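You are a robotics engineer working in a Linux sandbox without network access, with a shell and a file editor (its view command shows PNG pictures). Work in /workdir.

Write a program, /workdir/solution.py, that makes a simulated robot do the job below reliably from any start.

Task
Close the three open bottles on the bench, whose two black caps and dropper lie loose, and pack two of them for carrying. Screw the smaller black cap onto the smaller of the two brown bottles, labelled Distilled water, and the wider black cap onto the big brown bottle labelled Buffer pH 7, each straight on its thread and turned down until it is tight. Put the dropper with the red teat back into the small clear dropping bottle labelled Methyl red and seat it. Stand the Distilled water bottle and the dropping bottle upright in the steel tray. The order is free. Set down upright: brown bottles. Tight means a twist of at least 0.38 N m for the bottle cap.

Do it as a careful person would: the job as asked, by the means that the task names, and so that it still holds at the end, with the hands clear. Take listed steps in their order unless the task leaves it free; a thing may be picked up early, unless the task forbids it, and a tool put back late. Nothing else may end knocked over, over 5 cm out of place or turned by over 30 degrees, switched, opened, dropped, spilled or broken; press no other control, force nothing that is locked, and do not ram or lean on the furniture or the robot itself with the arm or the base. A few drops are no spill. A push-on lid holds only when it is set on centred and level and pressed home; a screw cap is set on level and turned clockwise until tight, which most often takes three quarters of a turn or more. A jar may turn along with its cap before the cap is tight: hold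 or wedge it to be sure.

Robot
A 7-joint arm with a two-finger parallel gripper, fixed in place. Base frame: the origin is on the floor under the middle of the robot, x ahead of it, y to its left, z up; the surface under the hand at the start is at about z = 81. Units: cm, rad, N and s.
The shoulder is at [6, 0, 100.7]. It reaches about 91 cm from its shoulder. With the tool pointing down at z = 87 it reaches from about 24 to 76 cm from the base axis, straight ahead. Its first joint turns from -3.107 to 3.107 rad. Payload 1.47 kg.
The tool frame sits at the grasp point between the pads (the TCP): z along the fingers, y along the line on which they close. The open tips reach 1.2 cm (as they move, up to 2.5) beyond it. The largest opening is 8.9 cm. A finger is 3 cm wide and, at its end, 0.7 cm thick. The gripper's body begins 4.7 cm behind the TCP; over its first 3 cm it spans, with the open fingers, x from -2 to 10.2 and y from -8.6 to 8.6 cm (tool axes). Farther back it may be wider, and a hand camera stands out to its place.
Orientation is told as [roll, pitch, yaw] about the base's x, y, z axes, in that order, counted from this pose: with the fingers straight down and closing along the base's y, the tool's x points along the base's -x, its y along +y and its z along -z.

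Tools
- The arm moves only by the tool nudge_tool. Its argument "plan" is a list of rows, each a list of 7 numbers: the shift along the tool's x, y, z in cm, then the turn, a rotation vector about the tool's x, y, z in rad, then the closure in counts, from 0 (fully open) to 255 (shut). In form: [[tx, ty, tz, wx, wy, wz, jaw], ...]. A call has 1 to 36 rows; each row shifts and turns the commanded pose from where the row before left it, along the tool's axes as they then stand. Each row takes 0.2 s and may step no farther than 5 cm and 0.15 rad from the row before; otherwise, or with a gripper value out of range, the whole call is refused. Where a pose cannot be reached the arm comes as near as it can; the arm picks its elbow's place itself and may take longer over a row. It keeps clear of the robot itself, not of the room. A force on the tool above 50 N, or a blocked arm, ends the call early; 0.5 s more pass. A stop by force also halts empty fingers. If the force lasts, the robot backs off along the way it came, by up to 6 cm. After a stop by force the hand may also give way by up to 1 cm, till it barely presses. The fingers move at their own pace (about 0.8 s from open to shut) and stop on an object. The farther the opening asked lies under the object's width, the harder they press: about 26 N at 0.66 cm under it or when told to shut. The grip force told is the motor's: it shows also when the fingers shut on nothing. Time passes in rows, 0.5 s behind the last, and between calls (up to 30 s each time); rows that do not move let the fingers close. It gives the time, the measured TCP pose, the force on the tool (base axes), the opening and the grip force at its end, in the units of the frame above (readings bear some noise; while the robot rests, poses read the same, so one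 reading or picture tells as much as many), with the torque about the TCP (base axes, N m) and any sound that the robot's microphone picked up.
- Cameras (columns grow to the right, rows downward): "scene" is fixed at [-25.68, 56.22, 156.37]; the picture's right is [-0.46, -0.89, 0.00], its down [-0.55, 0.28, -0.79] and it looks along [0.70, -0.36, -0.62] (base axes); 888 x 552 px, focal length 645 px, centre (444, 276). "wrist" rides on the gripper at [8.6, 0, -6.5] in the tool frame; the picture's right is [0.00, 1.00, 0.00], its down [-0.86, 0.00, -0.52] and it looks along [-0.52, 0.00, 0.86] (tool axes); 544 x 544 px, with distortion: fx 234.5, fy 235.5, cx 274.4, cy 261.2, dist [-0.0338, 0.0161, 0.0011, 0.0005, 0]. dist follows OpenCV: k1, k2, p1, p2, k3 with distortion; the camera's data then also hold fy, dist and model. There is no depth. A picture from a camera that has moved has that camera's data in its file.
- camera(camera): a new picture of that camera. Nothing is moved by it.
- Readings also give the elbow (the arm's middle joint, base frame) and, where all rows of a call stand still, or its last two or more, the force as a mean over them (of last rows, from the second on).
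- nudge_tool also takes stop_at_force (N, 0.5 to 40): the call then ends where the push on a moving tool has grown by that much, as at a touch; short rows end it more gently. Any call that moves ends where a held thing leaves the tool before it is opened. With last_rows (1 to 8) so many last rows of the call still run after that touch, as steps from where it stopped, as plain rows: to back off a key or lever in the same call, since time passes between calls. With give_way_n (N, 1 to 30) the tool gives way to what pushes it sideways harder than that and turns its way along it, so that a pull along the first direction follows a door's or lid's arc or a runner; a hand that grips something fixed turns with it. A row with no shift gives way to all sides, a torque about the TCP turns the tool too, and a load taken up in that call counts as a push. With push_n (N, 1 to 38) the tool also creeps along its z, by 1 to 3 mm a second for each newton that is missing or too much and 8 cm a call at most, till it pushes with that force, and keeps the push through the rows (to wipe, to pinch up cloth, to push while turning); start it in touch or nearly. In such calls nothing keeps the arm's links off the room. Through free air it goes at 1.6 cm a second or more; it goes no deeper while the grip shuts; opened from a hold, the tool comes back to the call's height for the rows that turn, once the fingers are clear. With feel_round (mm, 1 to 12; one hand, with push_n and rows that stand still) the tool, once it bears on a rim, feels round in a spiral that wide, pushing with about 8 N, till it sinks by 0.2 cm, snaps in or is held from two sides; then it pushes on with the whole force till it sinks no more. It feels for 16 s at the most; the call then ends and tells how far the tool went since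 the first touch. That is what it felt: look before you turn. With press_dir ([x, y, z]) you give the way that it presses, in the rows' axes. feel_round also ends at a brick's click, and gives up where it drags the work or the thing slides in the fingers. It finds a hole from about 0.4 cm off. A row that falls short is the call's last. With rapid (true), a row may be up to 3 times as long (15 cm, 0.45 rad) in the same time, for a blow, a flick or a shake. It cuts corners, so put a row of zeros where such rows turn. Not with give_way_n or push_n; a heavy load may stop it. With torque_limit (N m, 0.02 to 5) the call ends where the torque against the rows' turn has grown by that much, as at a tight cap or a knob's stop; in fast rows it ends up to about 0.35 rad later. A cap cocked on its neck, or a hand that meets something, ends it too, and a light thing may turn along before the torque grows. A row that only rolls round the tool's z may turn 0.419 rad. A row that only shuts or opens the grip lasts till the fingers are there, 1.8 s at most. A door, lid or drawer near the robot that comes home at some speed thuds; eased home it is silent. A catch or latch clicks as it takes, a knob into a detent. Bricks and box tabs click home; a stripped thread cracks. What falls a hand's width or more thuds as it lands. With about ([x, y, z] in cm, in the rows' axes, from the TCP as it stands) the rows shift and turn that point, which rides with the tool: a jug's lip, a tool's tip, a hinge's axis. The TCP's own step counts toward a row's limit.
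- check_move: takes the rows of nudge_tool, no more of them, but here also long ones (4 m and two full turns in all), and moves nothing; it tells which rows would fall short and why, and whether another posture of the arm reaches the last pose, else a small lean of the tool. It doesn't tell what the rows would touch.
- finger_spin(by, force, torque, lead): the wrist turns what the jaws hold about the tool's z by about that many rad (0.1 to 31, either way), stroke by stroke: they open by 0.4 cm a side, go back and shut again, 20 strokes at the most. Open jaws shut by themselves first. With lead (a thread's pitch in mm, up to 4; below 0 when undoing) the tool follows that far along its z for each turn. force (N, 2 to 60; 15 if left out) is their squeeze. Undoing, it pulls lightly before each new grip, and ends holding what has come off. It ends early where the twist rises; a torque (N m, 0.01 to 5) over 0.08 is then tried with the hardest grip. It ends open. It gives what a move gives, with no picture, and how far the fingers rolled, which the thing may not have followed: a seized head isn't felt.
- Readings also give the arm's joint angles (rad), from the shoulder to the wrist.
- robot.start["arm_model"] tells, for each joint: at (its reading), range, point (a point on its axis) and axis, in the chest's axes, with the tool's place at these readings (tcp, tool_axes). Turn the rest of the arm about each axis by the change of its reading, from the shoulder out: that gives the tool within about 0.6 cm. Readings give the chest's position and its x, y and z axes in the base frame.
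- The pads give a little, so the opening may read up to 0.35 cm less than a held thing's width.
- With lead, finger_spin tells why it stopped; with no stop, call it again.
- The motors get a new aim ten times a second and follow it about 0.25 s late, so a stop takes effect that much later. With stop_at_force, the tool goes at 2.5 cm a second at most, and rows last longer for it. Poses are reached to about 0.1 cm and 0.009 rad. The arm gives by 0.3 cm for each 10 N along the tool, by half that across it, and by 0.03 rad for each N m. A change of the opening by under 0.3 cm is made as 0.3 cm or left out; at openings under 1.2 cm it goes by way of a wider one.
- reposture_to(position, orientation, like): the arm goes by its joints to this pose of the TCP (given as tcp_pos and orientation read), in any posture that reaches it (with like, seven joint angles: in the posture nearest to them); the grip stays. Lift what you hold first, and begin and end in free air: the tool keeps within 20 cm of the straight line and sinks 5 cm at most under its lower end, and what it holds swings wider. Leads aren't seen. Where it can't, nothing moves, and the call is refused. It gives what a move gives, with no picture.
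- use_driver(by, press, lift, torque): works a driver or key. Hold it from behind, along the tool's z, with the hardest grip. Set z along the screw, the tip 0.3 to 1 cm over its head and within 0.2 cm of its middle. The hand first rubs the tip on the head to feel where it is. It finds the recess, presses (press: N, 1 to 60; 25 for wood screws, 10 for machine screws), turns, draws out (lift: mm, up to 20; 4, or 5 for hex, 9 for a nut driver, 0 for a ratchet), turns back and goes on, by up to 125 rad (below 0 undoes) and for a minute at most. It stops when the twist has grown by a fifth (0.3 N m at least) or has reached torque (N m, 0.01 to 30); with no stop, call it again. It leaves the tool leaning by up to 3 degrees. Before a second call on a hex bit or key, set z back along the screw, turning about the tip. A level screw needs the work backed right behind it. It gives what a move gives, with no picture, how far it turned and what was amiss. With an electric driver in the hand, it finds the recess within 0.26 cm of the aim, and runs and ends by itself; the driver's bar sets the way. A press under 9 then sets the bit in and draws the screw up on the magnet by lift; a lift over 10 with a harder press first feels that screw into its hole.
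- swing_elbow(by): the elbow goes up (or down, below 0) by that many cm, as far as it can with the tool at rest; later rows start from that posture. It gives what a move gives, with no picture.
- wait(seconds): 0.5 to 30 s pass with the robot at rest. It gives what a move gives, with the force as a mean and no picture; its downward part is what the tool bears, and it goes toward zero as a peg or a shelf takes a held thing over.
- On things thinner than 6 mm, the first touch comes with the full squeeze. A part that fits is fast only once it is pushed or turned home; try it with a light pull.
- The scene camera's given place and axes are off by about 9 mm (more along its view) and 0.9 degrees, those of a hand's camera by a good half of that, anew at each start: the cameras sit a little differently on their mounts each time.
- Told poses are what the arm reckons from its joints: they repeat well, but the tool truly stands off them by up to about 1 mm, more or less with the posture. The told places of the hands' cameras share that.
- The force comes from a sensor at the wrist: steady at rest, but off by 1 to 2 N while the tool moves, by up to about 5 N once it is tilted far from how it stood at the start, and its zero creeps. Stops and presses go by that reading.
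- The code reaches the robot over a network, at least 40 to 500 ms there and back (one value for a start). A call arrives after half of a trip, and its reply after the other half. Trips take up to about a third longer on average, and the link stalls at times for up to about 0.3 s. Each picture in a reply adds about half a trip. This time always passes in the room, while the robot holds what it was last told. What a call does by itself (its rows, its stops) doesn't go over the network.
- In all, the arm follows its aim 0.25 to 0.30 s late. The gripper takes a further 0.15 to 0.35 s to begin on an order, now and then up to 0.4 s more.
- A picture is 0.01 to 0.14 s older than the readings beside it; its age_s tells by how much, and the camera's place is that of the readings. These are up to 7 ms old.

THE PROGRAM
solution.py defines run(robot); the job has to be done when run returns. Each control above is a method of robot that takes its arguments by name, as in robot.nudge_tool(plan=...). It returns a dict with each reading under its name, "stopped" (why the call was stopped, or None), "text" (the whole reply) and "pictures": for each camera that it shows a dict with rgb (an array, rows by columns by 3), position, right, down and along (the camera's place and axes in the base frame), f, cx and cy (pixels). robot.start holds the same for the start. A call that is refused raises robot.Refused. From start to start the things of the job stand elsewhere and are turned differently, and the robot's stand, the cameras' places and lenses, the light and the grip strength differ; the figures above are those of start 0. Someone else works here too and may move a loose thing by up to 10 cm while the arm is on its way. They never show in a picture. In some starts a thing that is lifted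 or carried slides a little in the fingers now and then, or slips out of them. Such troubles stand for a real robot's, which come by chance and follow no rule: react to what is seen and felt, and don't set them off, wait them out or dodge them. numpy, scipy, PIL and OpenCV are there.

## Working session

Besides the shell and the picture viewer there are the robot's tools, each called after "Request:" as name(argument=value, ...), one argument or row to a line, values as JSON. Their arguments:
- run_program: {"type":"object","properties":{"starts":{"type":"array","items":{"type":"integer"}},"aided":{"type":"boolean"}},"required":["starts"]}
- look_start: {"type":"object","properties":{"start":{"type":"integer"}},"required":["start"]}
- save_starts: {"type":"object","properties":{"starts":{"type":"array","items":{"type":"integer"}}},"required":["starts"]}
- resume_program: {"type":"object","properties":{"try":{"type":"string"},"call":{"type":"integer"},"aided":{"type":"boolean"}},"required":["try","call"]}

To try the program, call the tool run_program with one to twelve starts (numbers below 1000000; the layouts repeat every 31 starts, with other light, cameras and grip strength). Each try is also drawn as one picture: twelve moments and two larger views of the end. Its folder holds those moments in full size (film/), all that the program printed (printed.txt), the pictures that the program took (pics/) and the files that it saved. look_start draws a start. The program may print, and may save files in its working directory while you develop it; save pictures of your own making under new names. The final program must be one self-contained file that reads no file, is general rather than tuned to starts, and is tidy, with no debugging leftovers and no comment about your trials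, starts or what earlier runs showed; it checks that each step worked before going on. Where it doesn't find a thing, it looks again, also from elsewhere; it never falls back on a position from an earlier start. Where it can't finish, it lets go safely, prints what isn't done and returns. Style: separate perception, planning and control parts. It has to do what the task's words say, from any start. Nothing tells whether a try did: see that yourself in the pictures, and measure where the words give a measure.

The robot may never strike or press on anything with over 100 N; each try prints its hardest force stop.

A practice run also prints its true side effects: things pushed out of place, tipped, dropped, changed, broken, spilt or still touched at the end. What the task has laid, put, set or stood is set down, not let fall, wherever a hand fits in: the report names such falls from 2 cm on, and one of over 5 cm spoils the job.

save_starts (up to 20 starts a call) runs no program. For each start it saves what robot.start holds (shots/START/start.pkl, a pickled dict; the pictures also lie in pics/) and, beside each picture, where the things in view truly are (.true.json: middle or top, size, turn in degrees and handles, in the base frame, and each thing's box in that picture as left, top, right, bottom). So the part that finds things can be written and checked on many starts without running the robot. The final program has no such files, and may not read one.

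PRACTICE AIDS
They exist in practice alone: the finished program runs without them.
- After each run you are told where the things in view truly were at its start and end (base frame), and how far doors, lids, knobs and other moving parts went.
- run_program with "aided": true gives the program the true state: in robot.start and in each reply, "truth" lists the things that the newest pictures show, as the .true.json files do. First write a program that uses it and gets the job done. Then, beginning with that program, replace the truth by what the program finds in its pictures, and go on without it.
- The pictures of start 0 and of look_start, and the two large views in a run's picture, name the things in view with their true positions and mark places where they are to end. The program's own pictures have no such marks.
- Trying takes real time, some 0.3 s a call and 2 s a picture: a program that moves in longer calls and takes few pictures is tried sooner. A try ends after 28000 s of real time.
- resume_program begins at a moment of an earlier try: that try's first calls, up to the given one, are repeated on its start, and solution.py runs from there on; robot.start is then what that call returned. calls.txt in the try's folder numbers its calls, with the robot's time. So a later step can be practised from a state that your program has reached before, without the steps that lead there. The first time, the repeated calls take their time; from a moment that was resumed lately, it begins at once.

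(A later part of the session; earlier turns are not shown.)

```bash
cd /workdir && cat src/c1_view.py src/c2_find.py
```

```text
# ======================================================================================
# Perception
# ======================================================================================

BENCH_GUESS = 81.0
WORK_AREA = (-20.0, -30.0, 90.0, 90.0)      # x, y from; x, y to


def floor_grid(area, step):
    """Points [x, y] of a grid over an area, as rows (y) by columns (x)."""
    return np.stack(np.meshgrid(np.arange(area[0], area[2], step), np.arange(area[1], area[3], step)), axis=-1)


def at_height(points, z):
    return np.concatenate([points, np.broadcast_to(z, points.shape[:-1])[..., None]], axis=-1)


def blur(image, sigma):
    return cv2.GaussianBlur(image, (0, 0), sigma)


def white_level(rgb):
    """The colour of the bright parts of the room, which are white or grey."""
    pixels = rgb.reshape(-1, 3).astype(np.float32)
    low, high = np.percentile(pixels.sum(axis=1), [80, 97])
    return np.median(pixels[(low <= pixels.sum(axis=1)) & (pixels.sum(axis=1) <= high)], axis=0)


class View:
    """A wrist picture with its camera; `mount` corrects the told camera (turn, shift, focal scale)."""

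    def __init__(self, reply, mount, white, load):
        self.told = reply["pictures"]["wrist"]
        self.tcp, self.tool = read_tool(reply)
        self.remount(mount)
        self.colour = np.log(self.told["rgb"].astype(np.float32) * (180.0 / white) + 10.0)
        self.grey = self.colour.mean(axis=2)
        smooth = blur(self.colour, 0.8)
        self.slope = np.dstack([cv2.Sobel(smooth, -1, dx, 1 - dx, scale=0.125) for dx in (1, 0)])
        self.free = self.mask_hand(np.vstack([hand_balls(reply["width"]), load]))

    def remount(self, mount):
        told = np.array([self.told["right"], self.told["down"], self.told["along"]])
        self.axes = Rotation.from_rotvec(mount[:3]).as_matrix() @ told
        self.place = np.array(self.told["position"]) + mount[3:6] @ told
        self.focal = np.array([self.told["f"], self.told.get("fy", self.told["f"])]) * (1 + mount[6])
        self.centre = np.array([self.told["cx"], self.told["cy"]])

    def mask_hand(self, balls):
        """1 where the picture shows the room, 0 where the hand or its load is in the way."""
        free = np.ones(self.grey.shape, np.float32)
        free[int(self.centre[1] + 0.74 * self.focal[1]):] = 0
        for ball in balls[balls[:, 2] > -7]:
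            centre = self.tcp + self.tool @ ball[:3]
            size = self.focal[0] * (ball[3] + 0.8) / np.linalg.norm(centre - self.place)
            cv2.circle(free, tuple(int(v) for v in self.pixels(centre)), int(1.15 * size), 0, -1)
        return free

    def distort(self, flat):
        k1, k2, p1, p2, k3 = self.told.get("dist", np.zeros(5))
        x, y = flat[..., 0], flat[..., 1]
        rr = x * x + y * y
        radial = 1 + rr * (k1 + rr * (k2 + rr * k3))
        return np.stack([x * radial + 2 * p1 * x * y + p2 * (rr + 2 * x * x),
                         y * radial + p1 * (rr + 2 * y * y) + 2 * p2 * x * y], axis=-1)

    def pixels(self, points):
        seen = (points - self.place) @ self.axes.T
        flat = np.clip(seen[..., :2] / np.maximum(seen[..., 2:], 1e-3), -2.0, 2.0)
        return self.distort(flat) * self.focal + self.centre

    def on_plane(self, pixels, z):
        """Where the rays of these pixels meet the level z."""
        flat = bent = (pixels - self.centre) / self.focal
        for _ in range(4):
            flat = flat + bent - self.distort(flat)
        rays = at_height(flat, 1.0) @ self.axes
        return self.place[:2] + rays[..., :2] * (z - self.place[2]) / rays[..., 2:]

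    @staticmethod
    def read(image, pixels):
        """Image values at pixels; zero outside the picture."""
        count, shape = pixels[..., 0].size, pixels.shape[:-1] + image.shape[2:]
        places = np.resize(pixels.astype(np.float32), (count // 1024 + 1, 1024, 2))
        values = cv2.remap(image, places, None, cv2.INTER_LINEAR)
        return values.reshape((-1,) + image.shape[2:])[:count].reshape(shape)

    def sees(self, pixels):
        return self.read(self.free, pixels) > 0.99


def bench_matches(views, bench, reach):
    """Pixel pairs that show the same patch of the bench top in two views."""
    step, half = 0.16, 14
    grid = at_height(floor_grid(WORK_AREA, step), bench)
    maps = []
    for view in views:
        pixels = view.pixels(grid)
        grey = view.read(view.grey, pixels)
        near = np.linalg.norm(grid - view.place, axis=2) < 1.7 * (view.place[2] - bench)
        usable = cv2.erode((view.sees(pixels) & near).astype(np.uint8), np.ones((2 * half + 9,) * 2, np.uint8))
        maps.append((np.clip(blur(grey, 1.0) - blur(grey, 5.0), -0.08, 0.08), usable))
    matches, wide = [], half + reach
    for i, j in itertools.combinations(range(len(views)), 2):
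        both = (maps[i][1] & maps[j][1])[wide:-wide:2 * half, wide:-wide:2 * half]
        found = []
        for row, col in np.argwhere(both) * 2 * half + wide:
            fit = cv2.matchTemplate(maps[j][0][row - wide:row + wide + 1, col - wide:col + wide + 1],
                                    maps[i][0][row - half:row + half + 1, col - half:col + half + 1],
                                    cv2.TM_CCOEFF_NORMED)
            r, c = np.unravel_index(np.argmax(fit), fit.shape)
            if fit[r, c] > 0.6 and 0 < r < 2 * reach and 0 < c < 2 * reach:
                shift = np.array([c + peak_offset(*fit[r, c - 1:c + 2]), r + peak_offset(*fit[r - 1:r + 2, c])])
                found.append((grid[row, col], grid[row, col] + np.r_[(shift - reach) * step, 0.0]))
        if found:
            found = np.array(found)
            matches.append((i, views[i].pixels(found[:, 0]), j, views[j].pixels(found[:, 1])))
    return matches


def peak_offset(before, peak, after):
    return 0.5 * (after - before) / np.maximum(2 * peak - before - after, 1e-9)


def calibrate(views):
    """The camera's true mount and the bench height that make the views agree on the bench top."""
    spread = np.array([0.01, 0.01, 0.01, 0.5, 0.5, 0.5, 0.005, 0.5])
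    first = values = np.r_[np.zeros(7), BENCH_GUESS]

    def misfit(values, matches):
        for view in views:
            view.remount(values)
        gaps = [views[i].on_plane(a, values[7]) - views[j].on_plane(b, values[7]) for i, a, j, b in matches]
        return np.r_[np.concatenate(gaps).ravel(), 0.1 * (values - first) / spread]

    for reach, scale in ((18, 0.4), (5, 0.1), (4, 0.06)):
        matches = bench_matches(views, values[7], reach)
        if sum(len(match[1]) for match in matches) < 30:
            raise Trouble("the camera could not be calibrated")
        values = least_squares(misfit, values, args=(matches,), loss="cauchy", f_scale=scale, x_scale=spread).x
        misfit(values, matches)
    return values[:7], float(values[7])


@dataclass(frozen=True)
class Shape:
    """A round, upright thing; heights count from its foot."""
    rings: tuple            # (radius, height) of its outline
    posts: tuple            # (radius, top) of cylinders that hold it
    grip_width: float       # width where it is gripped
    grip_floor: float       # the fingers stay above this

    @property
    def height(self):
        return self.posts[-1][1]

    @property
    def girth(self):
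        return self.posts[0][0]


WATER, BUFFER, VIAL = "Distilled water bottle", "Buffer bottle", "dropping bottle"
SMALL_CAP, WIDE_CAP, DROPPER, TRAY = "small cap", "wide cap", "dropper", "tray"
LID_OF = {WATER: SMALL_CAP, BUFFER: WIDE_CAP, VIAL: DROPPER}
SHAPES = {
    BUFFER: Shape(((5.0, 1.0), (5.0, 15.0), (4.87, 16.3), (4.54, 17.4), (3.9, 18.4), (2.9, 19.2)),
                  ((5.0, 17.5), (4.3, 19.2), (2.9, 20.0), (2.2, 22.7)), 3.35, 20.55),
    WATER: Shape(((3.95, 1.0), (3.95, 12.3), (3.83, 13.3), (3.48, 14.4), (2.78, 15.3)),
                 ((4.0, 14.4), (3.4, 15.5), (2.5, 16.3), (1.8, 19.2)), 2.45, 17.0),
    VIAL: Shape(((2.66, 0.3), (2.66, 4.9), (2.46, 5.7), (1.96, 6.35), (1.38, 8.35)),
                ((2.55, 5.7), (2.1, 6.4), (1.35, 8.4)), 2.5, 7.05),
    SMALL_CAP: Shape(((1.7, 0.0), (1.7, 2.7)), ((1.75, 2.7),), 3.38, 0.4),
    WIDE_CAP: Shape(((2.13, 0.0), (2.13, 2.7)), ((2.2, 2.7),), 4.2, 0.4),
}
LID_RISE = {WATER: 0.35, BUFFER: 0.35, VIAL: 3.95}      # how much taller a bottle is once closed
TRAY_HALF, TRAY_RIM, TRAY_FLOOR = np.array([11.6, 8.6]), 4.2, 0.35
DROPPER_HALF, DROPPER_AXIS = 5.55, 1.1                  # half its length; height of its axis as it lies


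def outline(view, rings, foot):
    """Points on the outline of a round thing as the view sees it, with their pixels and outward normals."""
    around = unit(np.linspace(0, 2 * np.pi, 72, endpoint=False)).T
    points = np.concatenate([at_height(r * around, z) for r, z in rings]) + foot
    seen = (points - view.place) @ view.axes.T
    if seen[:, 2].min() < 2.0:
        return np.zeros((0, 3)), np.zeros((0, 2)), np.zeros((0, 2))
    flat = seen[:, :2] / seen[:, 2:]
    hull = cv2.convexHull(flat.astype(np.float32), clockwise=False, returnPoints=False).ravel()
    hull = np.r_[hull, hull[0]]
    along = np.r_[0, np.cumsum(np.linalg.norm(np.diff(flat[hull], axis=0), axis=1))] * view.focal[0]
    marks = np.linspace(0, along[-1], int(np.clip(along[-1] / 2.5, 16, 200)), endpoint=False)
    weighted = np.c_[points[hull], np.ones(len(hull))] / seen[hull, 2:]
    spread = np.stack([np.interp(marks, along, column) for column in weighted.T], axis=1)
    points = spread[:, :3] / spread[:, 3:]
    pixels = view.pixels(points)
    tangents = np.roll(pixels, -1, axis=0) - np.roll(pixels, 1, axis=0)
    normals = tangents[:, ::-1] * [1, -1] / (np.linalg.norm(tangents, axis=1, keepdims=True) + 1e-9)
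    return points, pixels, normals


def edge_profiles(view, pixels, normals, span):
    """How much an edge along the outline stands out from what lies beyond it, every half pixel across it."""
    offsets = np.arange(-span, span + 0.25, 0.5)
    slope = view.read(view.slope, pixels[:, None] + normals[:, None] * offsets[:, None])
    across = np.linalg.norm(slope[..., :3] * normals[:, None, :1] + slope[..., 3:] * normals[:, None, 1:], axis=2)
    edges = across ** 2 / (np.sum(slope ** 2, axis=2) + 0.06 ** 2) * np.sqrt(across / (across + 0.25))
    return edges - cv2.blur(edges, (13, 1), anchor=(1, 0))


def slide_outline(views, shape, foot, reach, step):
    """Slide a shape over a level square round `foot`; gives the best foot and its score."""
    shifts = floor_grid((-reach, -reach, reach + step / 2, reach + step / 2), step).reshape(-1, 2)
    total, count = np.zeros(len(shifts)), 0
    for view in views:
        points, pixels, normals = outline(view, shape.rings, foot)
        seen = view.sees(pixels)
        if seen.sum() < 6:
            continue
        points, pixels, normals = points[seen], pixels[seen], normals[seen]
        gain = np.stack([np.sum((view.pixels(points + 0.1 * e) - pixels) * normals, axis=1) / 0.1
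                         for e in np.eye(3)[:2]], axis=1)
        span = 6.0 + np.ceil(np.abs(gain).sum(axis=1).max() * (reach + step))
        columns = (2 * (gain @ shifts.T + span)).astype(np.float32)
        rows = np.repeat(np.arange(len(pixels), dtype=np.float32)[:, None], len(shifts), axis=1)
        total += cv2.remap(edge_profiles(view, pixels, normals, span), columns, rows, cv2.INTER_LINEAR).sum(axis=0)
        count += len(pixels)
    best = int(np.argmax(total))
    return foot + np.r_[shifts[best], 0.0], float(total[best] / (count + 15))


def fit_round(views, shape, foot, reach):
    while reach > 0.3:
        foot, _ = slide_outline(views, shape, foot, reach, reach / 20)
        reach /= 4
    return slide_outline(views, shape, foot, 0.3, 0.02)


def redness(view):
    r, g, b = np.moveaxis(view.colour, 2, 0)
    return np.clip((r - np.maximum(g, b) - 0.3) / 0.3, 0, 1) * np.clip((r - 4.1) / 0.3, 0, 1)


def brownness(view):
    r, _, b = np.moveaxis(blur(view.colour, 1.5), 2, 0)
    return np.clip((r - b - 0.06) / 0.15, 0, 1) * np.clip((4.3 - r) / 0.3, 0, 1)


def brightness(view):
    return np.clip((view.grey - 4.2) / 0.6, 0, 1)


def ridges(view):
    return np.clip((view.grey - blur(view.grey, 8.0)) / 0.35, -0.3, 1)


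def level_map(views, images, z, grid, prior=0.3):
    """Mean of one image per view over the views that see each grid point at the level z."""
    points, total, count = at_height(grid, z), 0.0, prior
    for view, image in zip(views, images):
        pixels = view.pixels(points)
        seen = view.sees(pixels)
        total, count = total + view.read(image, pixels) * seen, count + seen
    return (total / count).astype(np.float32)


def peaks(score, grid, count, apart):
    """The highest places of a map that lie some way apart."""
    score, found = score.copy(), []
    for _ in range(count):
        place = grid[np.unravel_index(np.argmax(score), score.shape)]
        score[np.linalg.norm(grid - place, axis=2) < apart] = -np.inf
        found.append(place)
    return found


def square(centre, half):
    return centre[0] - half, centre[1] - half, centre[0] + half, centre[1] + half


def tinted_places(views, tint, levels, size, count):
    """Places over which the views agree on a tint."""
    grid, images = floor_grid(WORK_AREA, 0.5), [tint(view) for view in views]
    votes = np.mean([level_map(views, images, z, grid, prior=1.0) for z in levels], axis=0)
    return peaks(blur(votes, size), grid, count, 3.0 * size)


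def ringed_places(views, r, z, count):
    """Places where the views agree on a ring of edges at the level z."""
    step = 0.15
    grid, total, seen = floor_grid(WORK_AREA, step), 0.0, 1.0
    offsets = floor_grid((-20, -20, 21, 21), 1.0) @ [step, 1j * step]
    band = np.exp(-((np.abs(offsets) - r) / 0.15) ** 2)
    ring = band * np.exp(2j * np.angle(offsets)) / band.sum()
    for view in views:
        pixels = view.pixels(at_height(grid, z))
        grey, shown = view.read(view.grey, pixels), view.sees(pixels)
        slope = cv2.Sobel(grey, -1, 1, 0, scale=0.125) + 1j * cv2.Sobel(grey, -1, 0, 1, scale=0.125)
        total, seen = total + shown * slope ** 2 / (np.abs(slope) ** 2 + 0.02 ** 2), seen + shown
    edges = total / seen
    return peaks(cv2.filter2D(edges.real, -1, ring.real) + cv2.filter2D(edges.imag, -1, ring.imag), grid, count, 2.0)


def match_flat(maps, grid, pattern, half, angles):
    """Best place, angle and score of a flat pattern(along, across) that gives one weight image per map."""
    step = grid[0, 1, 0] - grid[0, 0, 0]
    count = int(half / step)
    offsets, best = floor_grid((-count, -count, count + 1, count + 1), 1.0) * step, (None, 0.0, -np.inf)
    for angle in angles:
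        weights = pattern(offsets @ unit(angle), offsets @ unit(angle + np.pi / 2))
        score = sum(cv2.filter2D(image, -1, weight, borderType=cv2.BORDER_CONSTANT)
                    for image, weight in zip(maps, weights))
        where = np.unravel_index(np.argmax(score), score.shape)
        if score[where] > best[2]:
            best = grid[where], float(angle), float(score[where])
    return best


def contrast(inside, outside):
    return inside / inside.sum() - outside / outside.sum()


def tray_pattern(along, across):
    corner = np.stack([np.abs(along), np.abs(across)], axis=-1) - (TRAY_HALF - 2.7)
    out = np.linalg.norm(np.maximum(corner, 0), axis=-1) + np.minimum(corner.max(axis=-1), 0) - 2.7
    return [contrast(np.exp(-((out + 0.4) / 0.35) ** 2), np.exp(-((out - 0.5) / 0.35) ** 2))]


def dropper_pattern(along, across):
    def band(first, last, width):
        return np.clip((np.minimum(along - first, last - along) + 0.1) / 0.2, 0, 1) * np.exp(-(across / width) ** 4)
    teat, glass = band(-5.5, -2.65, 0.7), band(-2.3, -0.45, 0.65) + band(-0.45, 5.4, 0.3)
    return [0.5 * contrast(teat, np.maximum(band(-6.3, -1.8, 1.5) - teat, 0)),
            0.5 * contrast(glass, np.maximum(band(-0.4, 6.2, 1.0) - glass, 0))]


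def fit_tray(views, bench):
    """Middle, direction of the long side and score."""
    images = [brightness(view) for view in views]
    grid = floor_grid(WORK_AREA, 0.4)
    middle, angle, _ = match_flat([level_map(views, images, bench + TRAY_RIM, grid)], grid, tray_pattern, 15.0,
                                  np.arange(0, np.pi, 0.06))
    grid = floor_grid(square(middle, 17.0), 0.12)
    return match_flat([level_map(views, images, bench + TRAY_RIM, grid, 0.01)], grid, tray_pattern, 15.0,
                      angle + np.arange(-0.08, 0.081, 0.01))


def fit_dropper(views, z, near):
    """Middle, direction of the tip and score of the dropper lying at the level z near a place."""
    images = [[tint(view) for view in views] for tint in (redness, ridges)]
    angles, half = np.arange(-np.pi, np.pi, 0.06), 11.0
    for step in (0.15, 0.05):
        grid = floor_grid(square(near, half), step)
        maps = [level_map(views, layer, z, grid, 0.01) for layer in images]
        near, angle, score = match_flat(maps, grid, dropper_pattern, 6.5, angles)
        angles, half = angle + np.arange(-0.06, 0.061, 0.01), 7.0
    return near, angle, score


def fit_held_dropper(views, load):
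    """The dropper's balls in the tool frame, swung round its teat to where views with different backgrounds
    show its tip; None if the tip is not seen."""
    view, grey, pivot = views[0], blur(np.min([view.grey for view in views], axis=0), 0.6), load[1, :3]
    swings, sides = np.arange(-0.25, 0.32, 0.005), np.arange(-0.85, 0.86, 0.05)
    tips = pivot + Rotation.from_rotvec(np.outer(swings, [0, 1, 0])).apply(load[-1, :3] - pivot)
    points = view.tcp + (tips[:, None] + np.outer(sides, [0, 1, 0])) @ view.tool.T
    shades = view.read(grey, view.pixels(points))
    stem = np.clip(shades[:, 9:-9] - np.maximum(shades[:, :-18], shades[:, 18:]), 0.0, 0.4)
    ends = np.correlate(stem.max(axis=1), np.r_[-np.ones(10), np.ones(10)] / 10, "same")[10:-10]
    end = 10 + int(np.argmax(ends))
    side = sides[9 + np.argmax(stem[end:end + 10].sum(axis=0))]
    LOG('held dropper', swings[end], side, ends.max())
    if ends.max() < 0.12:
        return None
    swung = pivot + Rotation.from_rotvec([0, swings[end], 0]).apply(load[:, :3] - pivot)
    swung[:, 1] += np.linspace(0.0, side, len(load))
    return np.c_[swung, load[:, 3]]
```

```bash
cd /workdir && cat src/c3_scene.py src/d_plan.py
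```

```text
@dataclass
class Place:
    foot: np.ndarray            # middle of the underside
    heading: float = 0.0        # dropper: toward its tip; tray: along its long side


class Scene:
    """Where the things stand, as found in the pictures."""

    SURE = {WATER: 0.14, BUFFER: 0.14, VIAL: 0.14, SMALL_CAP: 0.12, WIDE_CAP: 0.12, DROPPER: 0.55, TRAY: 0.45}

    def __init__(self):
        self.bench, self.mount = BENCH_GUESS, np.zeros(7)
        self.places, self.closed = {}, set()
        self.cells = floor_grid(WORK_AREA, 1.0)
        self.top = self.bare = np.zeros(self.cells.shape[:2], bool)
        self.clutter = np.zeros((0, 4))

    def foot(self, name):
        if name not in self.places:
            raise Trouble(f"the {name} was not found")
        return self.places[name].foot

    def loose_lids(self):
        return {lid for bottle, lid in LID_OF.items() if bottle not in self.closed}

    def height(self, name):
        return SHAPES[name].height + (LID_RISE[name] if name in self.closed else 0.0)

    def grip_width(self, name):
        capped = name in self.closed and name != VIAL
        return SHAPES[LID_OF[name] if capped else name].grip_width

    def tray_axes(self):
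        return rot_z(self.places[TRAY].heading)[:2, :2]

    def in_tray(self, point, inset=2.0):
        if TRAY not in self.places:
            return False
        return bool(np.all(np.abs((point[:2] - self.foot(TRAY)[:2]) @ self.tray_axes()) < TRAY_HALF - inset))

    def from_edge(self, points):
        """How far points [x, y] lie inside the bench top's outline."""
        inside = cv2.distanceTransform(self.top.astype(np.uint8), cv2.DIST_L2, 5)
        return View.read(inside, points - self.cells[0, 0])

    def standing_at(self, point):
        return np.r_[point[:2], self.bench + (TRAY_FLOOR if self.in_tray(point) else 0.0)]

    def posts_of(self, name):
        """Upright cylinders [x, y, r, top] that hold a thing."""
        foot, heading = self.places[name].foot, self.places[name].heading
        if name == TRAY:
            side = np.linspace(-1, 1, 19)
            rim = [(a, b) for a in side for b in (-1, 1)] + [(a, b) for a in (-1, 1) for b in side[1:-1]]
            return [[*(foot[:2] + self.tray_axes() @ ((TRAY_HALF - 0.7) * point)), 0.8, self.bench + TRAY_RIM]
                    for point in rim]
        if name == DROPPER:
            return [[*(foot[:2] + s * unit(heading)), 1.0, foot[2] + 2.2] for s in np.linspace(-4.8, 4.8, 7)]
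        posts = [[*foot[:2], r, foot[2] + top] for r, top in SHAPES[name].posts]
        if name in self.closed:
            posts.append([*foot[:2], 1.1 if name == VIAL else posts[-1][2], foot[2] + self.height(name)])
        return posts

    def posts(self, without=(), headroom=0.0):
        """Everything that stands on the bench; the things of the job count as taller by `headroom`."""
        posts = [post for name in self.places if name not in without for post in self.posts_of(name)]
        return np.vstack([np.reshape(posts, (-1, 4)) + [0.0, 0.0, 0.0, headroom], self.clutter])

    def best_round(self, views, names, places, reach):
        """Give each of these look-alike things the place where its outline fits best."""
        fits = [(*fit_round(views, SHAPES[name], self.standing_at(place), reach), name)
                for place in places for name in names]
        taken = []
        for foot, score, name in sorted(fits, key=lambda fit: -fit[1]):
            apart = all(np.linalg.norm(foot - other) > 1.5 * SHAPES[name].girth for other in taken)
            if name not in self.places and score > self.SURE[name] and apart:
                self.places[name] = Place(self.standing_at(foot))
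                taken.append(foot)
                LOG('found', name, foot.round(2), score)

    def survey(self, views, loose):
        """Find the tray, the bottles, the lids that lie loose and whatever else stands about."""
        self.places, bench = {}, self.bench
        middle, heading, score = fit_tray(views, bench)
        LOG('found tray', middle.round(2), round(heading, 2), round(score, 2))
        if score > self.SURE[TRAY]:
            self.places[TRAY] = Place(np.r_[middle, bench], heading)
        self.best_round(views, (BUFFER, WATER), tinted_places(views, brownness, bench + np.r_[11, 14, 17], 2.0, 7), 4.0)
        self.best_round(views, (VIAL,), tinted_places(views, redness, bench + np.r_[1.5, 3.0], 1.0, 5), 2.0)
        caps = [cap for cap in (SMALL_CAP, WIDE_CAP) if cap in loose]
        rings = [place for cap in caps for place in ringed_places(views, SHAPES[cap].rings[0][0], bench + 2.85, 5)]
        self.best_round(views, caps, [place for place in rings if self.is_open_ground(place)], 0.8)
        reds = tinted_places(views, redness, [bench + DROPPER_AXIS], 0.7, 8) if DROPPER in loose else []
        for place in filter(self.is_open_ground, reds):
            middle, heading, score = fit_dropper(views, bench + DROPPER_AXIS, place)
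            LOG('found dropper', middle.round(2), round(heading, 2), round(score, 2))
            if score > self.SURE[DROPPER]:
                self.places[DROPPER] = Place(self.standing_at(middle), heading)
                break
        self.map_bench(views)

    def is_open_ground(self, point):
        return all(np.linalg.norm(point - self.foot(name)[:2]) > SHAPES[name].girth + 1.0
                   for name in LID_OF if name in self.places)

    def measure(self, name, views):
        """A thing's place near where it was last seen; None if it is gone."""
        old = self.places[name]
        if name == DROPPER:
            middle, heading, score = fit_dropper(views, old.foot[2] + DROPPER_AXIS, old.foot[:2])
        else:
            (middle, score), heading = fit_round(views, SHAPES[name], old.foot, 1.0), 0.0
        LOG('measure', name, len(views), middle[:2], middle[:2] - old.foot[:2], score)
        return Place(np.r_[middle[:2], old.foot[2]], heading) if score > 0.8 * self.SURE[name] else None

    def still_there(self, name, views):
        new = self.measure(name, views)
        return new is not None and np.linalg.norm(new.foot - self.foot(name)) < 0.8

    def vial_below(self, view):
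        """Whether the dropping bottle's red liquid shows between the fingers, where it should."""
        ring = self.foot(VIAL) + at_height(1.5 * unit(np.linspace(0, 2 * np.pi, 24)).T, 2.5)
        LOG('vial below', view.read(redness(view), view.pixels(ring)).mean())
        return view.read(redness(view), view.pixels(ring)).mean() > 0.5

    def hidden_by_known(self, view):
        """1 where a picture shows one of the things that were found, or the hand."""
        hidden = (view.free < 1).astype(np.uint8)
        around = unit(np.linspace(0, 2 * np.pi, 16, endpoint=False)).T
        for name in self.places:
            corners = np.concatenate([at_height(np.add((x, y), (r + 0.5) * around), z)
                                      for x, y, r, top in self.posts_of(name) for z in (self.bench, top)])
            cv2.fillConvexPoly(hidden, cv2.convexHull(view.pixels(corners).astype(np.int32)), 1)
        return hidden

    def map_bench(self, views):
        """Which cells of the bench are bare, and how tall the things on the others may be."""
        levels = np.arange(0.0, 14.0, 1.0)
        plain, odd = np.zeros((2, len(levels), *self.bare.shape))
        for view in views:
            bright = cv2.morphologyEx((view.grey > 4.45).astype(np.uint8), cv2.MORPH_CLOSE, np.ones((9, 9), np.uint8))
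            known = 1 - self.hidden_by_known(view)
            kinds = np.dstack([known * (1 - bright), known * bright]).astype(np.float32)
            votes = view.read(kinds, view.pixels(np.stack([at_height(self.cells, self.bench + z) for z in levels])))
            plain, odd = plain + votes[..., 0], odd + votes[..., 1]
        sure = (plain[0] > 1.5) & (plain[0] > 4 * odd[0]) & (np.linalg.norm(self.cells - SHOULDER, axis=2) > 28)
        sure = cv2.morphologyEx(sure.astype(np.uint8), cv2.MORPH_OPEN, np.ones((5, 5), np.uint8))
        for name in self.places.keys() & SHAPES.keys():
            sure[np.linalg.norm(self.cells - self.foot(name)[:2], axis=2) < SHAPES[name].girth + 1.0] = 1
        top = np.zeros_like(sure)
        if sure.any():
            cv2.fillConvexPoly(top, cv2.convexHull(cv2.findNonZero(sure)), 1)
        self.top = cv2.erode(top, np.ones((3, 3), np.uint8)) > 0
        solid = np.cumprod((odd > 1.5) & (odd > 3 * plain), axis=0).sum(axis=0) * self.top
        self.bare = self.top & (solid == 0)
        count, blobs = cv2.connectedComponents((solid > 0).astype(np.uint8))
        for blob in range(1, count):                     # a flat mark keeps to its outline in all views
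            near, far = (cv2.dilate((blobs == blob).astype(np.uint8), np.ones((k, k), np.uint8)) for k in (3, 7))
            spill = odd[0][far > near].sum() / (odd[0] + plain[0] + 1e-6)[far > near].sum()
            solid[blobs == blob] = np.minimum(solid[blobs == blob], 2.0 + 200.0 * spill)
        cells = self.cells[solid > 0]
        self.clutter = np.c_[cells, np.full(len(cells), 0.8), self.bench + solid[solid > 0] + 1.0]


# ======================================================================================
# Planning
# ======================================================================================

NO_LOAD = np.zeros((0, 4))
CAP_HANG = 2.85                 # a gripped cap's lower edge lies this far beyond the TCP
CAP_DEPTH = 2.13                # how far a cap goes over the neck before its thread bears
STROKE = 0.75 * np.pi           # a screwing stroke turns the hand from -STROKE to STROKE
DROPPER_LEAN = 0.15             # lean of the fingers as they take the lying dropper
DROPPER_GRIP = 2.6              # the fingers' edge lies this far from the dropper's middle
DROPPER_SEAT = 1.25             # height of the seated dropper's tip over the bottle's foot
CARRY_CLEARANCE = 1.3           # a carried bottle's foot keeps this far over the ground
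SLIDE_ROOM = 1.6                # and this much more over the tray's rim, in case it slides in the fingers
HOME = np.array([33.0, 27.0, 123.0, 0.8, 0.2, 0.0])      # high over everything


def line(start, goal, step=4.0, polar=False):
    """Poses from `start` (left out) to `goal`; with `polar`, on an arc round the robot."""
    turn = np.hypot(goal[4] - start[4], abs(goal[3] - start[3]) + abs(goal[5] - start[5]))
    length = np.linalg.norm(goal[:3] - start[:3]) * (1.2 if polar else 1.0)
    count = int(max(1, np.ceil(length / step), np.ceil(turn / 0.12)))
    poses = []
    for t in np.arange(1, count + 1) / count:
        pose = start + (goal - start) * t
        if polar:
            r = radius(start) + (radius(goal) - radius(start)) * t
            pose[:2] = SHOULDER + r * unit(azimuth(start) + (azimuth(goal) - azimuth(start)) * t)
        poses.append(pose)
    return poses


def polyline(corners, step=4.0):
    return [pose for a, b in zip(corners, corners[1:]) for pose in line(a, b, step)]


def gap_to_posts(balls, posts):
    """Least distance between balls [x, y, z, r] and upright cylinders [x, y, r, top]."""
    if len(posts) == 0 or len(balls) == 0:
        return np.inf
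    beside = np.linalg.norm(balls[:, None, :2] - posts[None, :, :2], axis=2) - posts[:, 2]
    above = balls[:, None, 2] - posts[:, 3]
    return float(np.min(np.hypot(np.maximum(beside, 0), np.maximum(above, 0)) - balls[:, None, 3]))


def roomiest(options, enough, least=0.3):
    """Of (plan, room) pairs, the first plan with room enough, else the one with most; None if all are too tight."""
    best = None
    for plan, room in options:
        if room >= enough:
            return plan
        if room > least:
            best, least = plan, room
    return best


def survey_poses(shift=0.0):
    """Poses from which the wrist camera overlooks the bench."""
    stations = ((1.5, 42, 116, 0.45, 0.0), (1.0, 42, 116, 0.45, 0.0), (0.5, 42, 116, 0.45, 0.0),
                (0.0, 42, 116, 0.45, 0.0), (0.55, 45, 114, 0.0, 1.5), (0.8, 38, 114, 0.0, 2.8),
                (1.05, 45, 114, 0.0, -1.5))
    return [np.array([*(SHOULDER + (r + 25 * abs(shift)) * unit(angle + shift)), z, angle + shift, lean, spin])
            for angle, r, z, lean, spin in stations]


def next_touch(rim, misses):
    """The pose for the cap's next try: over the neck's likeliest place, given the level offsets at which the cap
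    has met the rim, and turned anew, since cap and neck are not quite round."""
    offsets = floor_grid((-0.6, -0.6, 0.61, 0.61), 0.03)
    chance = (1 + np.sum(offsets ** 2, axis=2) / 0.3 ** 2) ** -4.0
    for miss in misses:
        chance *= 1 - 0.35 * np.exp(-(np.linalg.norm(offsets - miss, axis=2) / 0.12) ** 4)
    offset = peaks(blur(chance, 2.0), offsets, 1, 0.0)[0]
    return rim + np.r_[offset, 0.0, 0.0, 0.0, 0.3 * len(misses) % (np.pi / 4)]


def dropper_load():
    """The gripped dropper as balls in the tool frame, from its teat to its tip."""
    sin, cos = np.sin(DROPPER_LEAN), np.cos(DROPPER_LEAN)
    along, up = np.array([-cos, 0.0, sin]), np.array([-sin, 0.0, -cos])
    middle = [-1.5, 0.0, 2.5] + DROPPER_GRIP * along + (DROPPER_AXIS - 0.15 - 3.0 * sin) * up
    return np.c_[middle + np.outer(np.linspace(-DROPPER_HALF, DROPPER_HALF, 15), along), np.linspace(1.1, 0.2, 15)]


@dataclass
class Grasp:
    name: str
    pose: np.ndarray
    opening: float              # of the fingers as they come down
    rise: float                 # this far over the pose, the fingers are clear of the thing
    width: float                # what the fingers should close to
    load: np.ndarray            # the held thing as balls in the tool frame

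    @property
    def hover(self):
        return shifted(self.pose, self.rise * UP)


class Paths:
    """Checks reach and clearance, and finds ways through free air."""

    def __init__(self, chain, scene):
        self.chain, self.scene = chain, scene

    def gap(self, pose, joints, hand, posts):
        """Clearance of arm and hand; the finger tips alone may come close to the bench."""
        placed = np.c_[hand[:, :3] @ frame(pose).T + pose[:3], hand[:, 3]]
        balls = np.vstack([placed, self.chain.balls(joints)])
        bulky = balls[balls[:, 3] > 1.6]
        return min(gap_to_posts(balls, posts), float(np.min(bulky[:, 2] - bulky[:, 3])) - self.scene.bench)

    def room(self, poses, hand, posts, joints=None, least=0.0):
        """Least clearance along the poses, from these joint angles on; -1 if under `least` or out of reach."""
        spare, room = (0.16 if joints is None else 0.0), np.inf
        for pose in poses:
            joints = self.chain.solve(pose, joints)
            if joints is None or not self.chain.can_bend(joints, spare):
                return -1.0
            room = min(room, self.gap(pose, joints, hand, posts))
            if room < least:
                return -1.0
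        return room

    def raised(self, pose, height, may_lean):
        """The pose lifted to a height, drawn in from the wall, and leaning as far as its reach asks."""
        pose = np.r_[pose[:4], min(pose[4], TRAVEL_LEAN), pose[5]]
        if pose[2] >= height:
            return pose
        pose = np.r_[SHOULDER + min(radius(pose), 66.0) * unit(azimuth(pose)), height, pose[3:]]
        for _ in range(12):
            joints = self.chain.solve(pose)
            if joints is not None and joints[3] > 0.6:
                break
            if may_lean and pose[4] + 0.1 < TRAVEL_LEAN:
                pose[4] += 0.1
            else:
                pose[:2] -= 2.0 * unit(azimuth(pose))
        return pose

    def ways(self, start, goal, rises):
        """Ways from one pose to another: short ones may go straight, others go over the top of things."""
        swings_round = max(start[4], goal[4]) > TRAVEL_LEAN and abs(goal[3] - start[3]) > 0.3
        if np.linalg.norm(goal[:2] - start[:2]) < 15.0 and not swings_round:
            yield line(start, goal)
        for rise, may_lean in itertools.product(rises, (True, False)):
            first, second = (self.raised(p, self.scene.bench + rise, may_lean) for p in (start, goal))
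            yield line(start, first) + line(first, second, polar=True) + line(second, goal)
        yield line(start, goal, polar=True)

    def route(self, start, joints, goal, hand, low=False):
        """Poses from here to the goal, with as much room as there is to be had."""
        posts, rises = self.scene.posts(), (20, 24, 28, 32, 37, 16, 43) if low else (32, 28, 37, 22, 16, 43)
        end = self.chain.solve(goal)
        if end is not None:
            tightest = min(self.gap(start, joints, hand, posts), self.gap(goal, end, hand, posts))
            for margin in (4.0, 2.0, 0.7):
                least = min(margin, tightest - 0.2)
                for poses in self.ways(start, goal, rises):
                    if self.room(poses, hand, posts, joints, least) > -1.0:
                        return poses
        raise Trouble("no clear way for the arm")


class Planner(Paths):
    """Chooses the poses for each step; a plan is None where there is no reach or room for it."""

    def close_ups(self, name, hand):
        """Poses that show a thing closely from different sides."""
        scene, poses = self.scene, []
        top, posts = scene.foot(name) + UP * (scene.height(name) if name in SHAPES else 3.0), scene.posts()
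        for spin, leans in ((1.4, (0.0, 0.2, 0.4, 0.6)), (0.0, (0.55, 0.75)), (-1.6, (0.0, 0.2, 0.4, 0.6))):
            options = (pose_with(top, [1.5, 0.0, back], azimuth(top), lean, spin)
                       for back in (9.0, 14.0, 19.0, 25.0) for lean in leans)
            poses.append(roomiest(((pose, self.room([pose], hand, posts)) for pose in options), 3.0, 1.5))
        return [pose for pose in poses if pose is not None]

    def round_grasp(self, name, heading, lean, spin):
        """A grip on the neck or cap of an upright thing."""
        shape, width = SHAPES[name], self.scene.grip_width(name)
        height = shape.grip_floor + np.cos(lean) + 1.5 * np.sin(lean)
        pose = pose_with(self.scene.foot(name) + height * UP, [0, 0, tip_reach(width) - 1.0], heading, lean, spin)
        load = np.array([[0.0, 0.0, CAP_HANG - 1.5, shape.girth]]) if name not in LID_OF else NO_LOAD
        return Grasp(name, pose, width + 2.0, self.scene.height(name) - shape.grip_floor + 1.5, width, load)

    def room_to_take(self, name, grasp):
        return self.room([grasp.pose] + line(grasp.pose, grasp.hover), hand_balls(grasp.opening),
                         self.scene.posts(without=[name]))

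    def cap_grasps(self, cap):
        """Two grips from straight above and square to each other: the first only centres the cap."""
        def options():
            for spin in np.r_[-0.8:0.8:0.2, 0.8:1.2:0.2, -2.6:-0.8:0.2]:
                pair = [self.round_grasp(cap, azimuth(self.scene.foot(cap)), 0.0, spin + turn) for turn in (np.pi / 2, 0)]
                yield pair, min(self.room_to_take(cap, grasp) for grasp in pair)
        return roomiest(options(), 1.5)

    def screw_pose(self, bottle):
        """The pose in which the gripped cap meets the bottle's rim, at the start of a stroke."""
        rim = self.scene.foot(bottle) + UP * (SHAPES[bottle].height + CAP_HANG)
        pose = np.r_[rim, azimuth(rim), 0.0, -STROKE]
        low = shifted(pose, -3.0 * UP)
        sweep = polyline([shifted(pose, 2.0 * UP), low, spun(low, STROKE)])
        room = self.room(sweep, hand_balls(6.0), self.scene.posts(without=[bottle]))
        return pose if room > 0.7 and self.chain.solve(pose)[3] > 0.6 else None

    def screw_grasp(self, bottle, rim):
        """A grip on a cap that already sits on its bottle."""
        width = self.scene.grip_width(bottle)
        return Grasp(bottle, shifted(rim, -CAP_DEPTH * UP), width + 2.0, 4.0, width, NO_LOAD)

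    def dropper_grasp(self):
        """A grip on the teat, with the fingers leaning toward the dropper's tip."""
        middle, load = self.scene.foot(DROPPER) + DROPPER_AXIS * UP, dropper_load()
        toward_tip = self.scene.places[DROPPER].heading
        outward = azimuth(middle[:2] - DROPPER_GRIP * unit(toward_tip))
        turn = wrap(toward_tip - outward)
        pose = pose_with(middle, load[len(load) // 2, :3], outward + turn, DROPPER_LEAN, np.copysign(np.pi, turn))
        grasps = [Grasp(DROPPER, pose, opening, 6.0, 1.44, load) for opening in (3.8, 3.0)]
        return roomiest(((grasp, self.room_to_take(DROPPER, grasp)) for grasp in grasps), 1.2)

    def inward(self, pose, hand):
        """The pose moved level, as far from the bench's edge as it takes for a dropped thing to stay on it."""
        shifts, posts = at_height(floor_grid((-16, -16, 17, 17), 2.0).reshape(-1, 2), 0.0), self.scene.posts()
        gains = np.minimum(self.scene.from_edge(pose[:2] + shifts[:, :2]), 16.0) - 0.3 * np.linalg.norm(shifts, axis=1)
        for shift in shifts[np.argsort(-gains)]:
            goal = shifted(pose, shift)
            way = line(pose, goal, 2.0) + line(goal, shifted(goal, 14.0 * UP))
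            if not shift.any() or self.room(way, hand, posts, least=1.2) > 0:
                return goal

    def lead_in(self, grasp, hand):
        """The pose from which a lid is put back; a dropper comes in on a slope, so that its tip trails."""
        if grasp.name != DROPPER:
            return grasp.hover
        poses = [shifted(grasp.pose, np.r_[ahead * unit(grasp.pose[3]), 11.0]) for ahead in (9.0, 6.0, 3.0)]
        ways = ((pose, self.room(line(grasp.hover, pose), hand, self.scene.posts())) for pose in poses)
        slope = roomiest(ways, 1.0)
        return shifted(grasp.pose, 11.0 * UP) if slope is None else slope

    def insertion(self, load):
        """The pose in which the held dropper stands upright and seated in its bottle."""
        seat, axis = self.scene.foot(VIAL) + DROPPER_SEAT * UP, load[-1, :3] - load[0, :3]
        posts, lean = self.scene.posts(without=[VIAL, DROPPER]), np.arctan2(-axis[0], axis[2])

        def options():
            for turn, side in itertools.product((1.0, 0.8, 1.2, 1.4, 1.7, 2.0), (1, -1)):     # the wrist stays bent
                pose = pose_with(seat, load[-1, :3], azimuth(seat) + side * turn, lean, 0.0)
                yield pose, self.room([pose] + line(pose, shifted(pose, 10.0 * UP)), hand_balls(4.0), posts)
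        return roomiest(options(), 3.0, 0.8)

    def beside(self, pose, hand):
        """Poses to the sides of a pose, which give what is in the hand other backgrounds."""
        posts = self.scene.posts()
        poses = [shifted(pose, frame(pose)[:, 1] * side + rise * UP) for rise in (0.0, 8.0) for side in (6.0, -6.0)]
        return [pose for pose in poses if self.room([pose], hand, posts) > 1.5][:2]

    def tracks(self, name, goal):
        """Ways for a carried thing's foot that keep low over what is in between, the best first."""
        scene, start, girth = self.scene, self.scene.foot(name), SHAPES[name].girth
        posts, found = scene.posts(without=[name], headroom=SLIDE_ROOM), []
        middle, span = (start + goal)[:2] / 2, np.linalg.norm(goal - start)
        for via in middle + floor_grid((-24, -24, 25, 25), 4.0).reshape(-1, 2) * min(1.0, span / 24):
            legs = [np.linspace(a, b, int(np.linalg.norm(b - a) / 1.5) + 2) for a, b in ((start[:2], via), (via, goal[:2]))]
            points = np.vstack([legs[0], legs[1][1:]])
            along = np.r_[0.0, np.cumsum(np.linalg.norm(np.diff(points, axis=0), axis=1))]
            gaps = np.linalg.norm(points[:, None] - posts[:, :2], axis=2) - posts[:, 2] - girth
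            margin = np.minimum(1.8, 0.6 + 0.5 * np.minimum(along, along[-1] - along))
            ground = np.where(gaps < margin[:, None], posts[:, 3], max(start[2], goal[2])).max(axis=1)
            heights = np.max(ground - np.maximum(np.abs(along - along[:, None]) - 1.0, 0.0), axis=1) + CARRY_CLEARANCE
            if np.all(scene.from_edge(points) > 0.5):
                found.append((along[-1] + 1.5 * np.sum(heights - scene.bench) / 3, at_height(points, heights)))
        return [track for _, track in sorted(found, key=lambda pair: pair[0])]

    def carry(self, name, goal):
        """A grasp, and the poses that take the thing upright and low to over `goal`, the last with its foot there."""
        foot, posts = self.scene.foot(name), self.scene.posts(without=[name])
        turns = (0.0, 0.4, -0.4, 0.8, -0.8, 1.3, -1.3, 1.9, -1.9, 2.6, -2.6)

        def best_turn(lean, place, enough):
            def options():
                for turn in turns:
                    grasp = self.round_grasp(name, azimuth(place) + turn, lean, 0.0)
                    grasp.pose[:3] += place - foot
                    room = self.room_to_take(name, grasp)
                    yield (turn, room), room
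            return roomiest(options(), enough)

        def options():
            tracks = self.tracks(name, goal)
            for lean in (0.0, 0.2, 0.4, 0.6):
                first, last = best_turn(lean, foot, 2.0), best_turn(lean, goal, 2.0)
                if first is None or last is None:
                    continue
                grasp = self.round_grasp(name, azimuth(foot) + first[0], lean, 0.0)
                in_tool = (foot - grasp.pose[:3]) @ frame(grasp.pose)
                for track in tracks[:24:3]:
                    places = np.vstack([foot, track, goal])
                    shares = np.r_[0.0, np.linspace(0, 1, len(track)), 1.0]
                    poses = [pose_with(place, in_tool, azimuth(place) + first[0] + (last[0] - first[0]) * share, lean, 0.0)
                             for place, share in zip(places, shares)]
                    room = min(first[1], last[1], self.room(poses, hand_balls(grasp.width), posts))
                    yield (grasp, poses[1:]), room
                    if room >= min(first[1], last[1]):
                        break
        return roomiest(options(), 2.0)

    def tray_spot(self, name):
        """Where a bottle is to stand: at the tray's end that the other bottle leaves free, or as near to it as it fits."""
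        scene = self.scene
        middle, axes = scene.foot(TRAY)[:2], scene.tray_axes()
        end = -np.sign((scene.foot(WATER if name == VIAL else VIAL)[:2] - middle) @ axes[:, 0])
        near_side = np.sign((SHOULDER - middle) @ axes[:, 1])
        wish = np.array([4.3 * end, 0.0] if name == WATER else [5.4 * end, 1.8 * near_side])
        shifts = sorted(floor_grid((-12, -6, 12.1, 6.1), 0.5).reshape(-1, 2), key=np.linalg.norm)
        spots = (scene.standing_at(middle + axes @ (wish + shift)) for shift in shifts)
        return next((spot for spot in spots if scene.in_tray(spot, 4.5) and self.fits(name, spot, 1.0)), None)

    def fits(self, name, foot, room):
        """Whether a thing could stand at a place with so much room round it."""
        return gap_to_posts(np.array([[*foot, SHAPES[name].girth]]), self.scene.posts(without=[name])) > room

    def spare_spots(self, name):
        """Bare places on the bench that a thing fits on, nearest first."""
        scene = self.scene
        clear = cv2.distanceTransform(scene.bare.astype(np.uint8), cv2.DIST_L2, 5) > SHAPES[name].girth + 2.0
        spots = [scene.standing_at(spot) for spot in scene.cells[::2, ::2][clear[::2, ::2]] if not scene.in_tray(spot, 0.0)]
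        spots.sort(key=lambda spot: np.linalg.norm(spot - scene.foot(name)))
        return (spot for spot in spots if self.fits(name, spot, 2.5))
```

```bash
cd /workdir && cat dev/log.py dev/exp_tight.py; ls runs | tail -30; cat runs/047*/log.txt | tail -40
```

```text
np.set_printoptions(precision=2, suppress=True, linewidth=200)
_log = open('log.txt', 'w')
_print = print
def LOG(*a): _print(*[round(float(x), 2) if isinstance(x, float) else x[:60] if isinstance(x, str) else x for x in a], file=_log, flush=True)
def print(*a):
    _print(*a, file=_log, flush=True)
    if a[0] != 'TEXT': _print(*a)
import pickle, sys, traceback
def DUMP(job, n):
    sc = job.scene; _print(traceback.format_exc()[-600:], file=_log)
    pickle.dump(dict(bench=sc.bench, mount=sc.mount, places={k: (p.foot, p.heading) for k, p in sc.places.items()}, closed=sc.closed, top=sc.top, bare=sc.bare,
                     clutter=sc.clutter, pose=job.arm.pose, joints=job.arm.joints, hand=job.hand.balls()), open(f'dump{n}.pkl', 'wb'))
def TRUTH(job, grasp):
    if 'truth' not in job.robot.start: return
    tcp, R = read_tool(job.arm.reply)
    for t in job.robot.camera(camera='wrist')['truth']:
        if t['name'] == 'dropper': LOG('truth', t['tilt'], (np.array(t['centre']) - tcp) @ R, 'nominal', grasp.load[7])

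_trace = open('trace.txt', 'w')
_call = Arm.call
def _traced(self, control, **a):
    before = self.aim.copy()
    try:
        _call(self, control, **a)
    finally:
        tcp, R = read_tool(self.reply)
        plan = a.get('plan', [])
        tilt = rotvec(R.T @ frame(self.pose)) if self.pose is not None else None
        _print(round(self.reply['t'], 1), getattr(control, '__name__', '?'), len(plan), np.array(plan[0]) if plan else '', {k: round(v, 2) for k, v in a.items() if isinstance(v, float)}, 'tcp', tcp, 'aim', self.aim, 'aimtilt', rotvec(R.T @ self.aim_axes), 'F', self.force, 'M', self.moment, 'w', self.opening, self.reply['finger_force'], (self.reply.get('stopped') or '')[:50], file=_trace, flush=True)
Arm.call = _traced

def run(robot):
    arm = Arm(robot); arm.jaw = 255; p = arm.tcp; hand = Hand(arm)
    arm.take_stock([np.r_[p, azimuth(p), 0.0, s] for s in np.arange(-2.4, 2.5, 0.2)])
    hand.grasp = Grasp(WATER, arm.pose, 5.4, 4.0, 3.38, NO_LOAD)
    pose = np.r_[p[:2], 81 + 19.2 + CAP_HANG - CAP_DEPTH, arm.pose[3:]]
    def yaws():
        T = [t for t in robot.camera(camera='wrist')['truth'] if 'centre' in t and np.linalg.norm(t['centre'][:2] - p[:2]) < 2]
        return {t['name'][-3:]: t['yaw'] for t in T}
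    hand.grip_flats(pose); zero = arm.moment
    print('grip', arm.opening, arm.reply['finger_force'], yaws())
    hand.press(19.0, zero); z0 = arm.tcp[2]; s0 = arm.pose[5]
    for push in [19] * 12 + [21] * 3 + [23] * 3 + [25] * 3 + [27] * 3 + [29] * 3:
        arm.turn(0.045, push_n=float(push))
        print(push, 'spin %.0f' % np.degrees(arm.pose[5] - s0), 'Mz %.2f' % (arm.moment[2] - zero[2]), 'F', arm.force, 'dz %.2f' % (z0 - arm.tcp[2]), arm.opening, arm.reply['finger_force'], yaws())
        if z0 - arm.tcp[2] > 0.7: break
    hand.let_go(); print(yaws())
041_start312
041_start321
042_start311
042_start313
042_start315
042_start316
042_start317
042_start318
042_start319
042_start343
042_start345
042_start352
042_start355
042_start364
043_start317
044_start317
045_start317
046_start320
046_start322
046_start323
046_start325
046_start326
046_start327
046_start328
046_start329
046_start330
046_start331
046_start332
046_start348
047_start318
flats [3.39 3.39 3.39 3.39 3.33 3.33] 3.33
grip 3.33 20.9 {'tle': 136.0, 'cap': 122.0}
19 spin 2 Mz 0.23 F [-2.7 -0.8 19.2] dz 0.00 3.33 20.5 {'tle': 136.0, 'cap': 120.0}
19 spin 5 Mz 0.28 F [-2.7 -1.6 19.5] dz 0.00 3.33 20.9 {'tle': 136.0, 'cap': 117.0}
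19 spin 7 Mz 0.29 F [-1.8 -1.  17.7] dz 0.01 3.33 20.7 {'tle': 135.0, 'cap': 115.0}
19 spin 10 Mz 0.28 F [-2.8 -1.4 19.2] dz 0.01 3.33 21.2 {'tle': 135.0, 'cap': 112.0}
19 spin 12 Mz 0.27 F [-2.3  0.6 18.9] dz 0.03 3.33 20.9 {'tle': 132.0, 'cap': 110.0}
19 spin 15 Mz 0.32 F [-1.2  1.4 18.1] dz 0.03 3.33 21.8 {'tle': 131.0, 'cap': 108.0}
19 spin 18 Mz 0.30 F [ 1.1  2.1 17.1] dz 0.04 3.33 20.5 {'tle': 130.0, 'cap': 105.0}
19 spin 20 Mz 0.37 F [ 1.6  0.8 17.6] dz 0.04 3.33 20.9 {'tle': 129.0, 'cap': 102.0}
19 spin 23 Mz 0.36 F [-0.9 -0.2 19.8] dz 0.05 3.33 20.9 {'tle': 127.0, 'cap': 100.0}
19 spin 25 Mz 0.35 F [ 1.   0.6 17.6] dz 0.06 3.33 20.5 {'tle': 124.0, 'cap': 97.0}
19 spin 28 Mz 0.34 F [ 0.9  0.8 19.2] dz 0.06 3.26 21.0 {'tle': 122.0, 'cap': 95.0}
19 spin 30 Mz 0.38 F [ 1.3  1.3 19.1] dz 0.07 3.26 21.0 {'tle': 119.0, 'cap': 93.0}
21 spin 33 Mz 0.39 F [ 0.7  0.2 19.2] dz 0.07 3.26 21.1 {'tle': 117.0, 'cap': 90.0}
21 spin 36 Mz 0.38 F [ 1.6  0.2 20.5] dz 0.07 3.33 20.6 {'tle': 114.0, 'cap': 88.0}
21 spin 38 Mz 0.37 F [-0.2  0.1 21. ] dz 0.09 3.26 21.3 {'tle': 112.0, 'cap': 85.0}
23 spin 41 Mz 0.42 F [ 0.  -0.8 22.7] dz 0.10 3.33 21.5 {'tle': 109.0, 'cap': 83.0}
23 spin 43 Mz 0.38 F [-1.2  0.4 22.7] dz 0.09 3.33 20.4 {'tle': 107.0, 'cap': 81.0}
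23 spin 46 Mz 0.42 F [ 0.6 -0.6 22.3] dz 0.10 3.33 21.0 {'tle': 105.0, 'cap': 79.0}
25 spin 48 Mz 0.42 F [-0.4 -0.2 24.1] dz 0.11 3.33 20.7 {'tle': 103.0, 'cap': 77.0}
25 spin 51 Mz 0.41 F [ 0.4 -1.2 24.2] dz 0.11 3.33 21.1 {'tle': 101.0, 'cap': 74.0}
25 spin 53 Mz 0.38 F [ 0.5 -1.2 23.1] dz 0.20 3.36 20.5 {'tle': 100.0, 'cap': 74.0}
27 spin 56 Mz 0.37 F [-0.9 -0.2 24.3] dz 0.31 3.36 21.3 {'tle': 100.0, 'cap': 73.0}
27 spin 59 Mz 0.29 F [-1.   0.4 24.7] dz 0.44 3.39 21.1 {'tle': 100.0, 'cap': 73.0}
27 spin 61 Mz 0.28 F [ 0.  -1.  24.3] dz 0.54 3.39 20.8 {'tle': 99.0, 'cap': 73.0}
29 spin 64 Mz 0.27 F [-0.8 -0.1 24.7] dz 0.68 3.46 21.1 {'tle': 99.0, 'cap': 73.0}
29 spin 67 Mz 0.22 F [ 0.2 -1.5 24.5] dz 0.82 3.46 21.3 {'tle': 99.0, 'cap': 73.0}
{'tle': 99.0, 'cap': 73.0}
```

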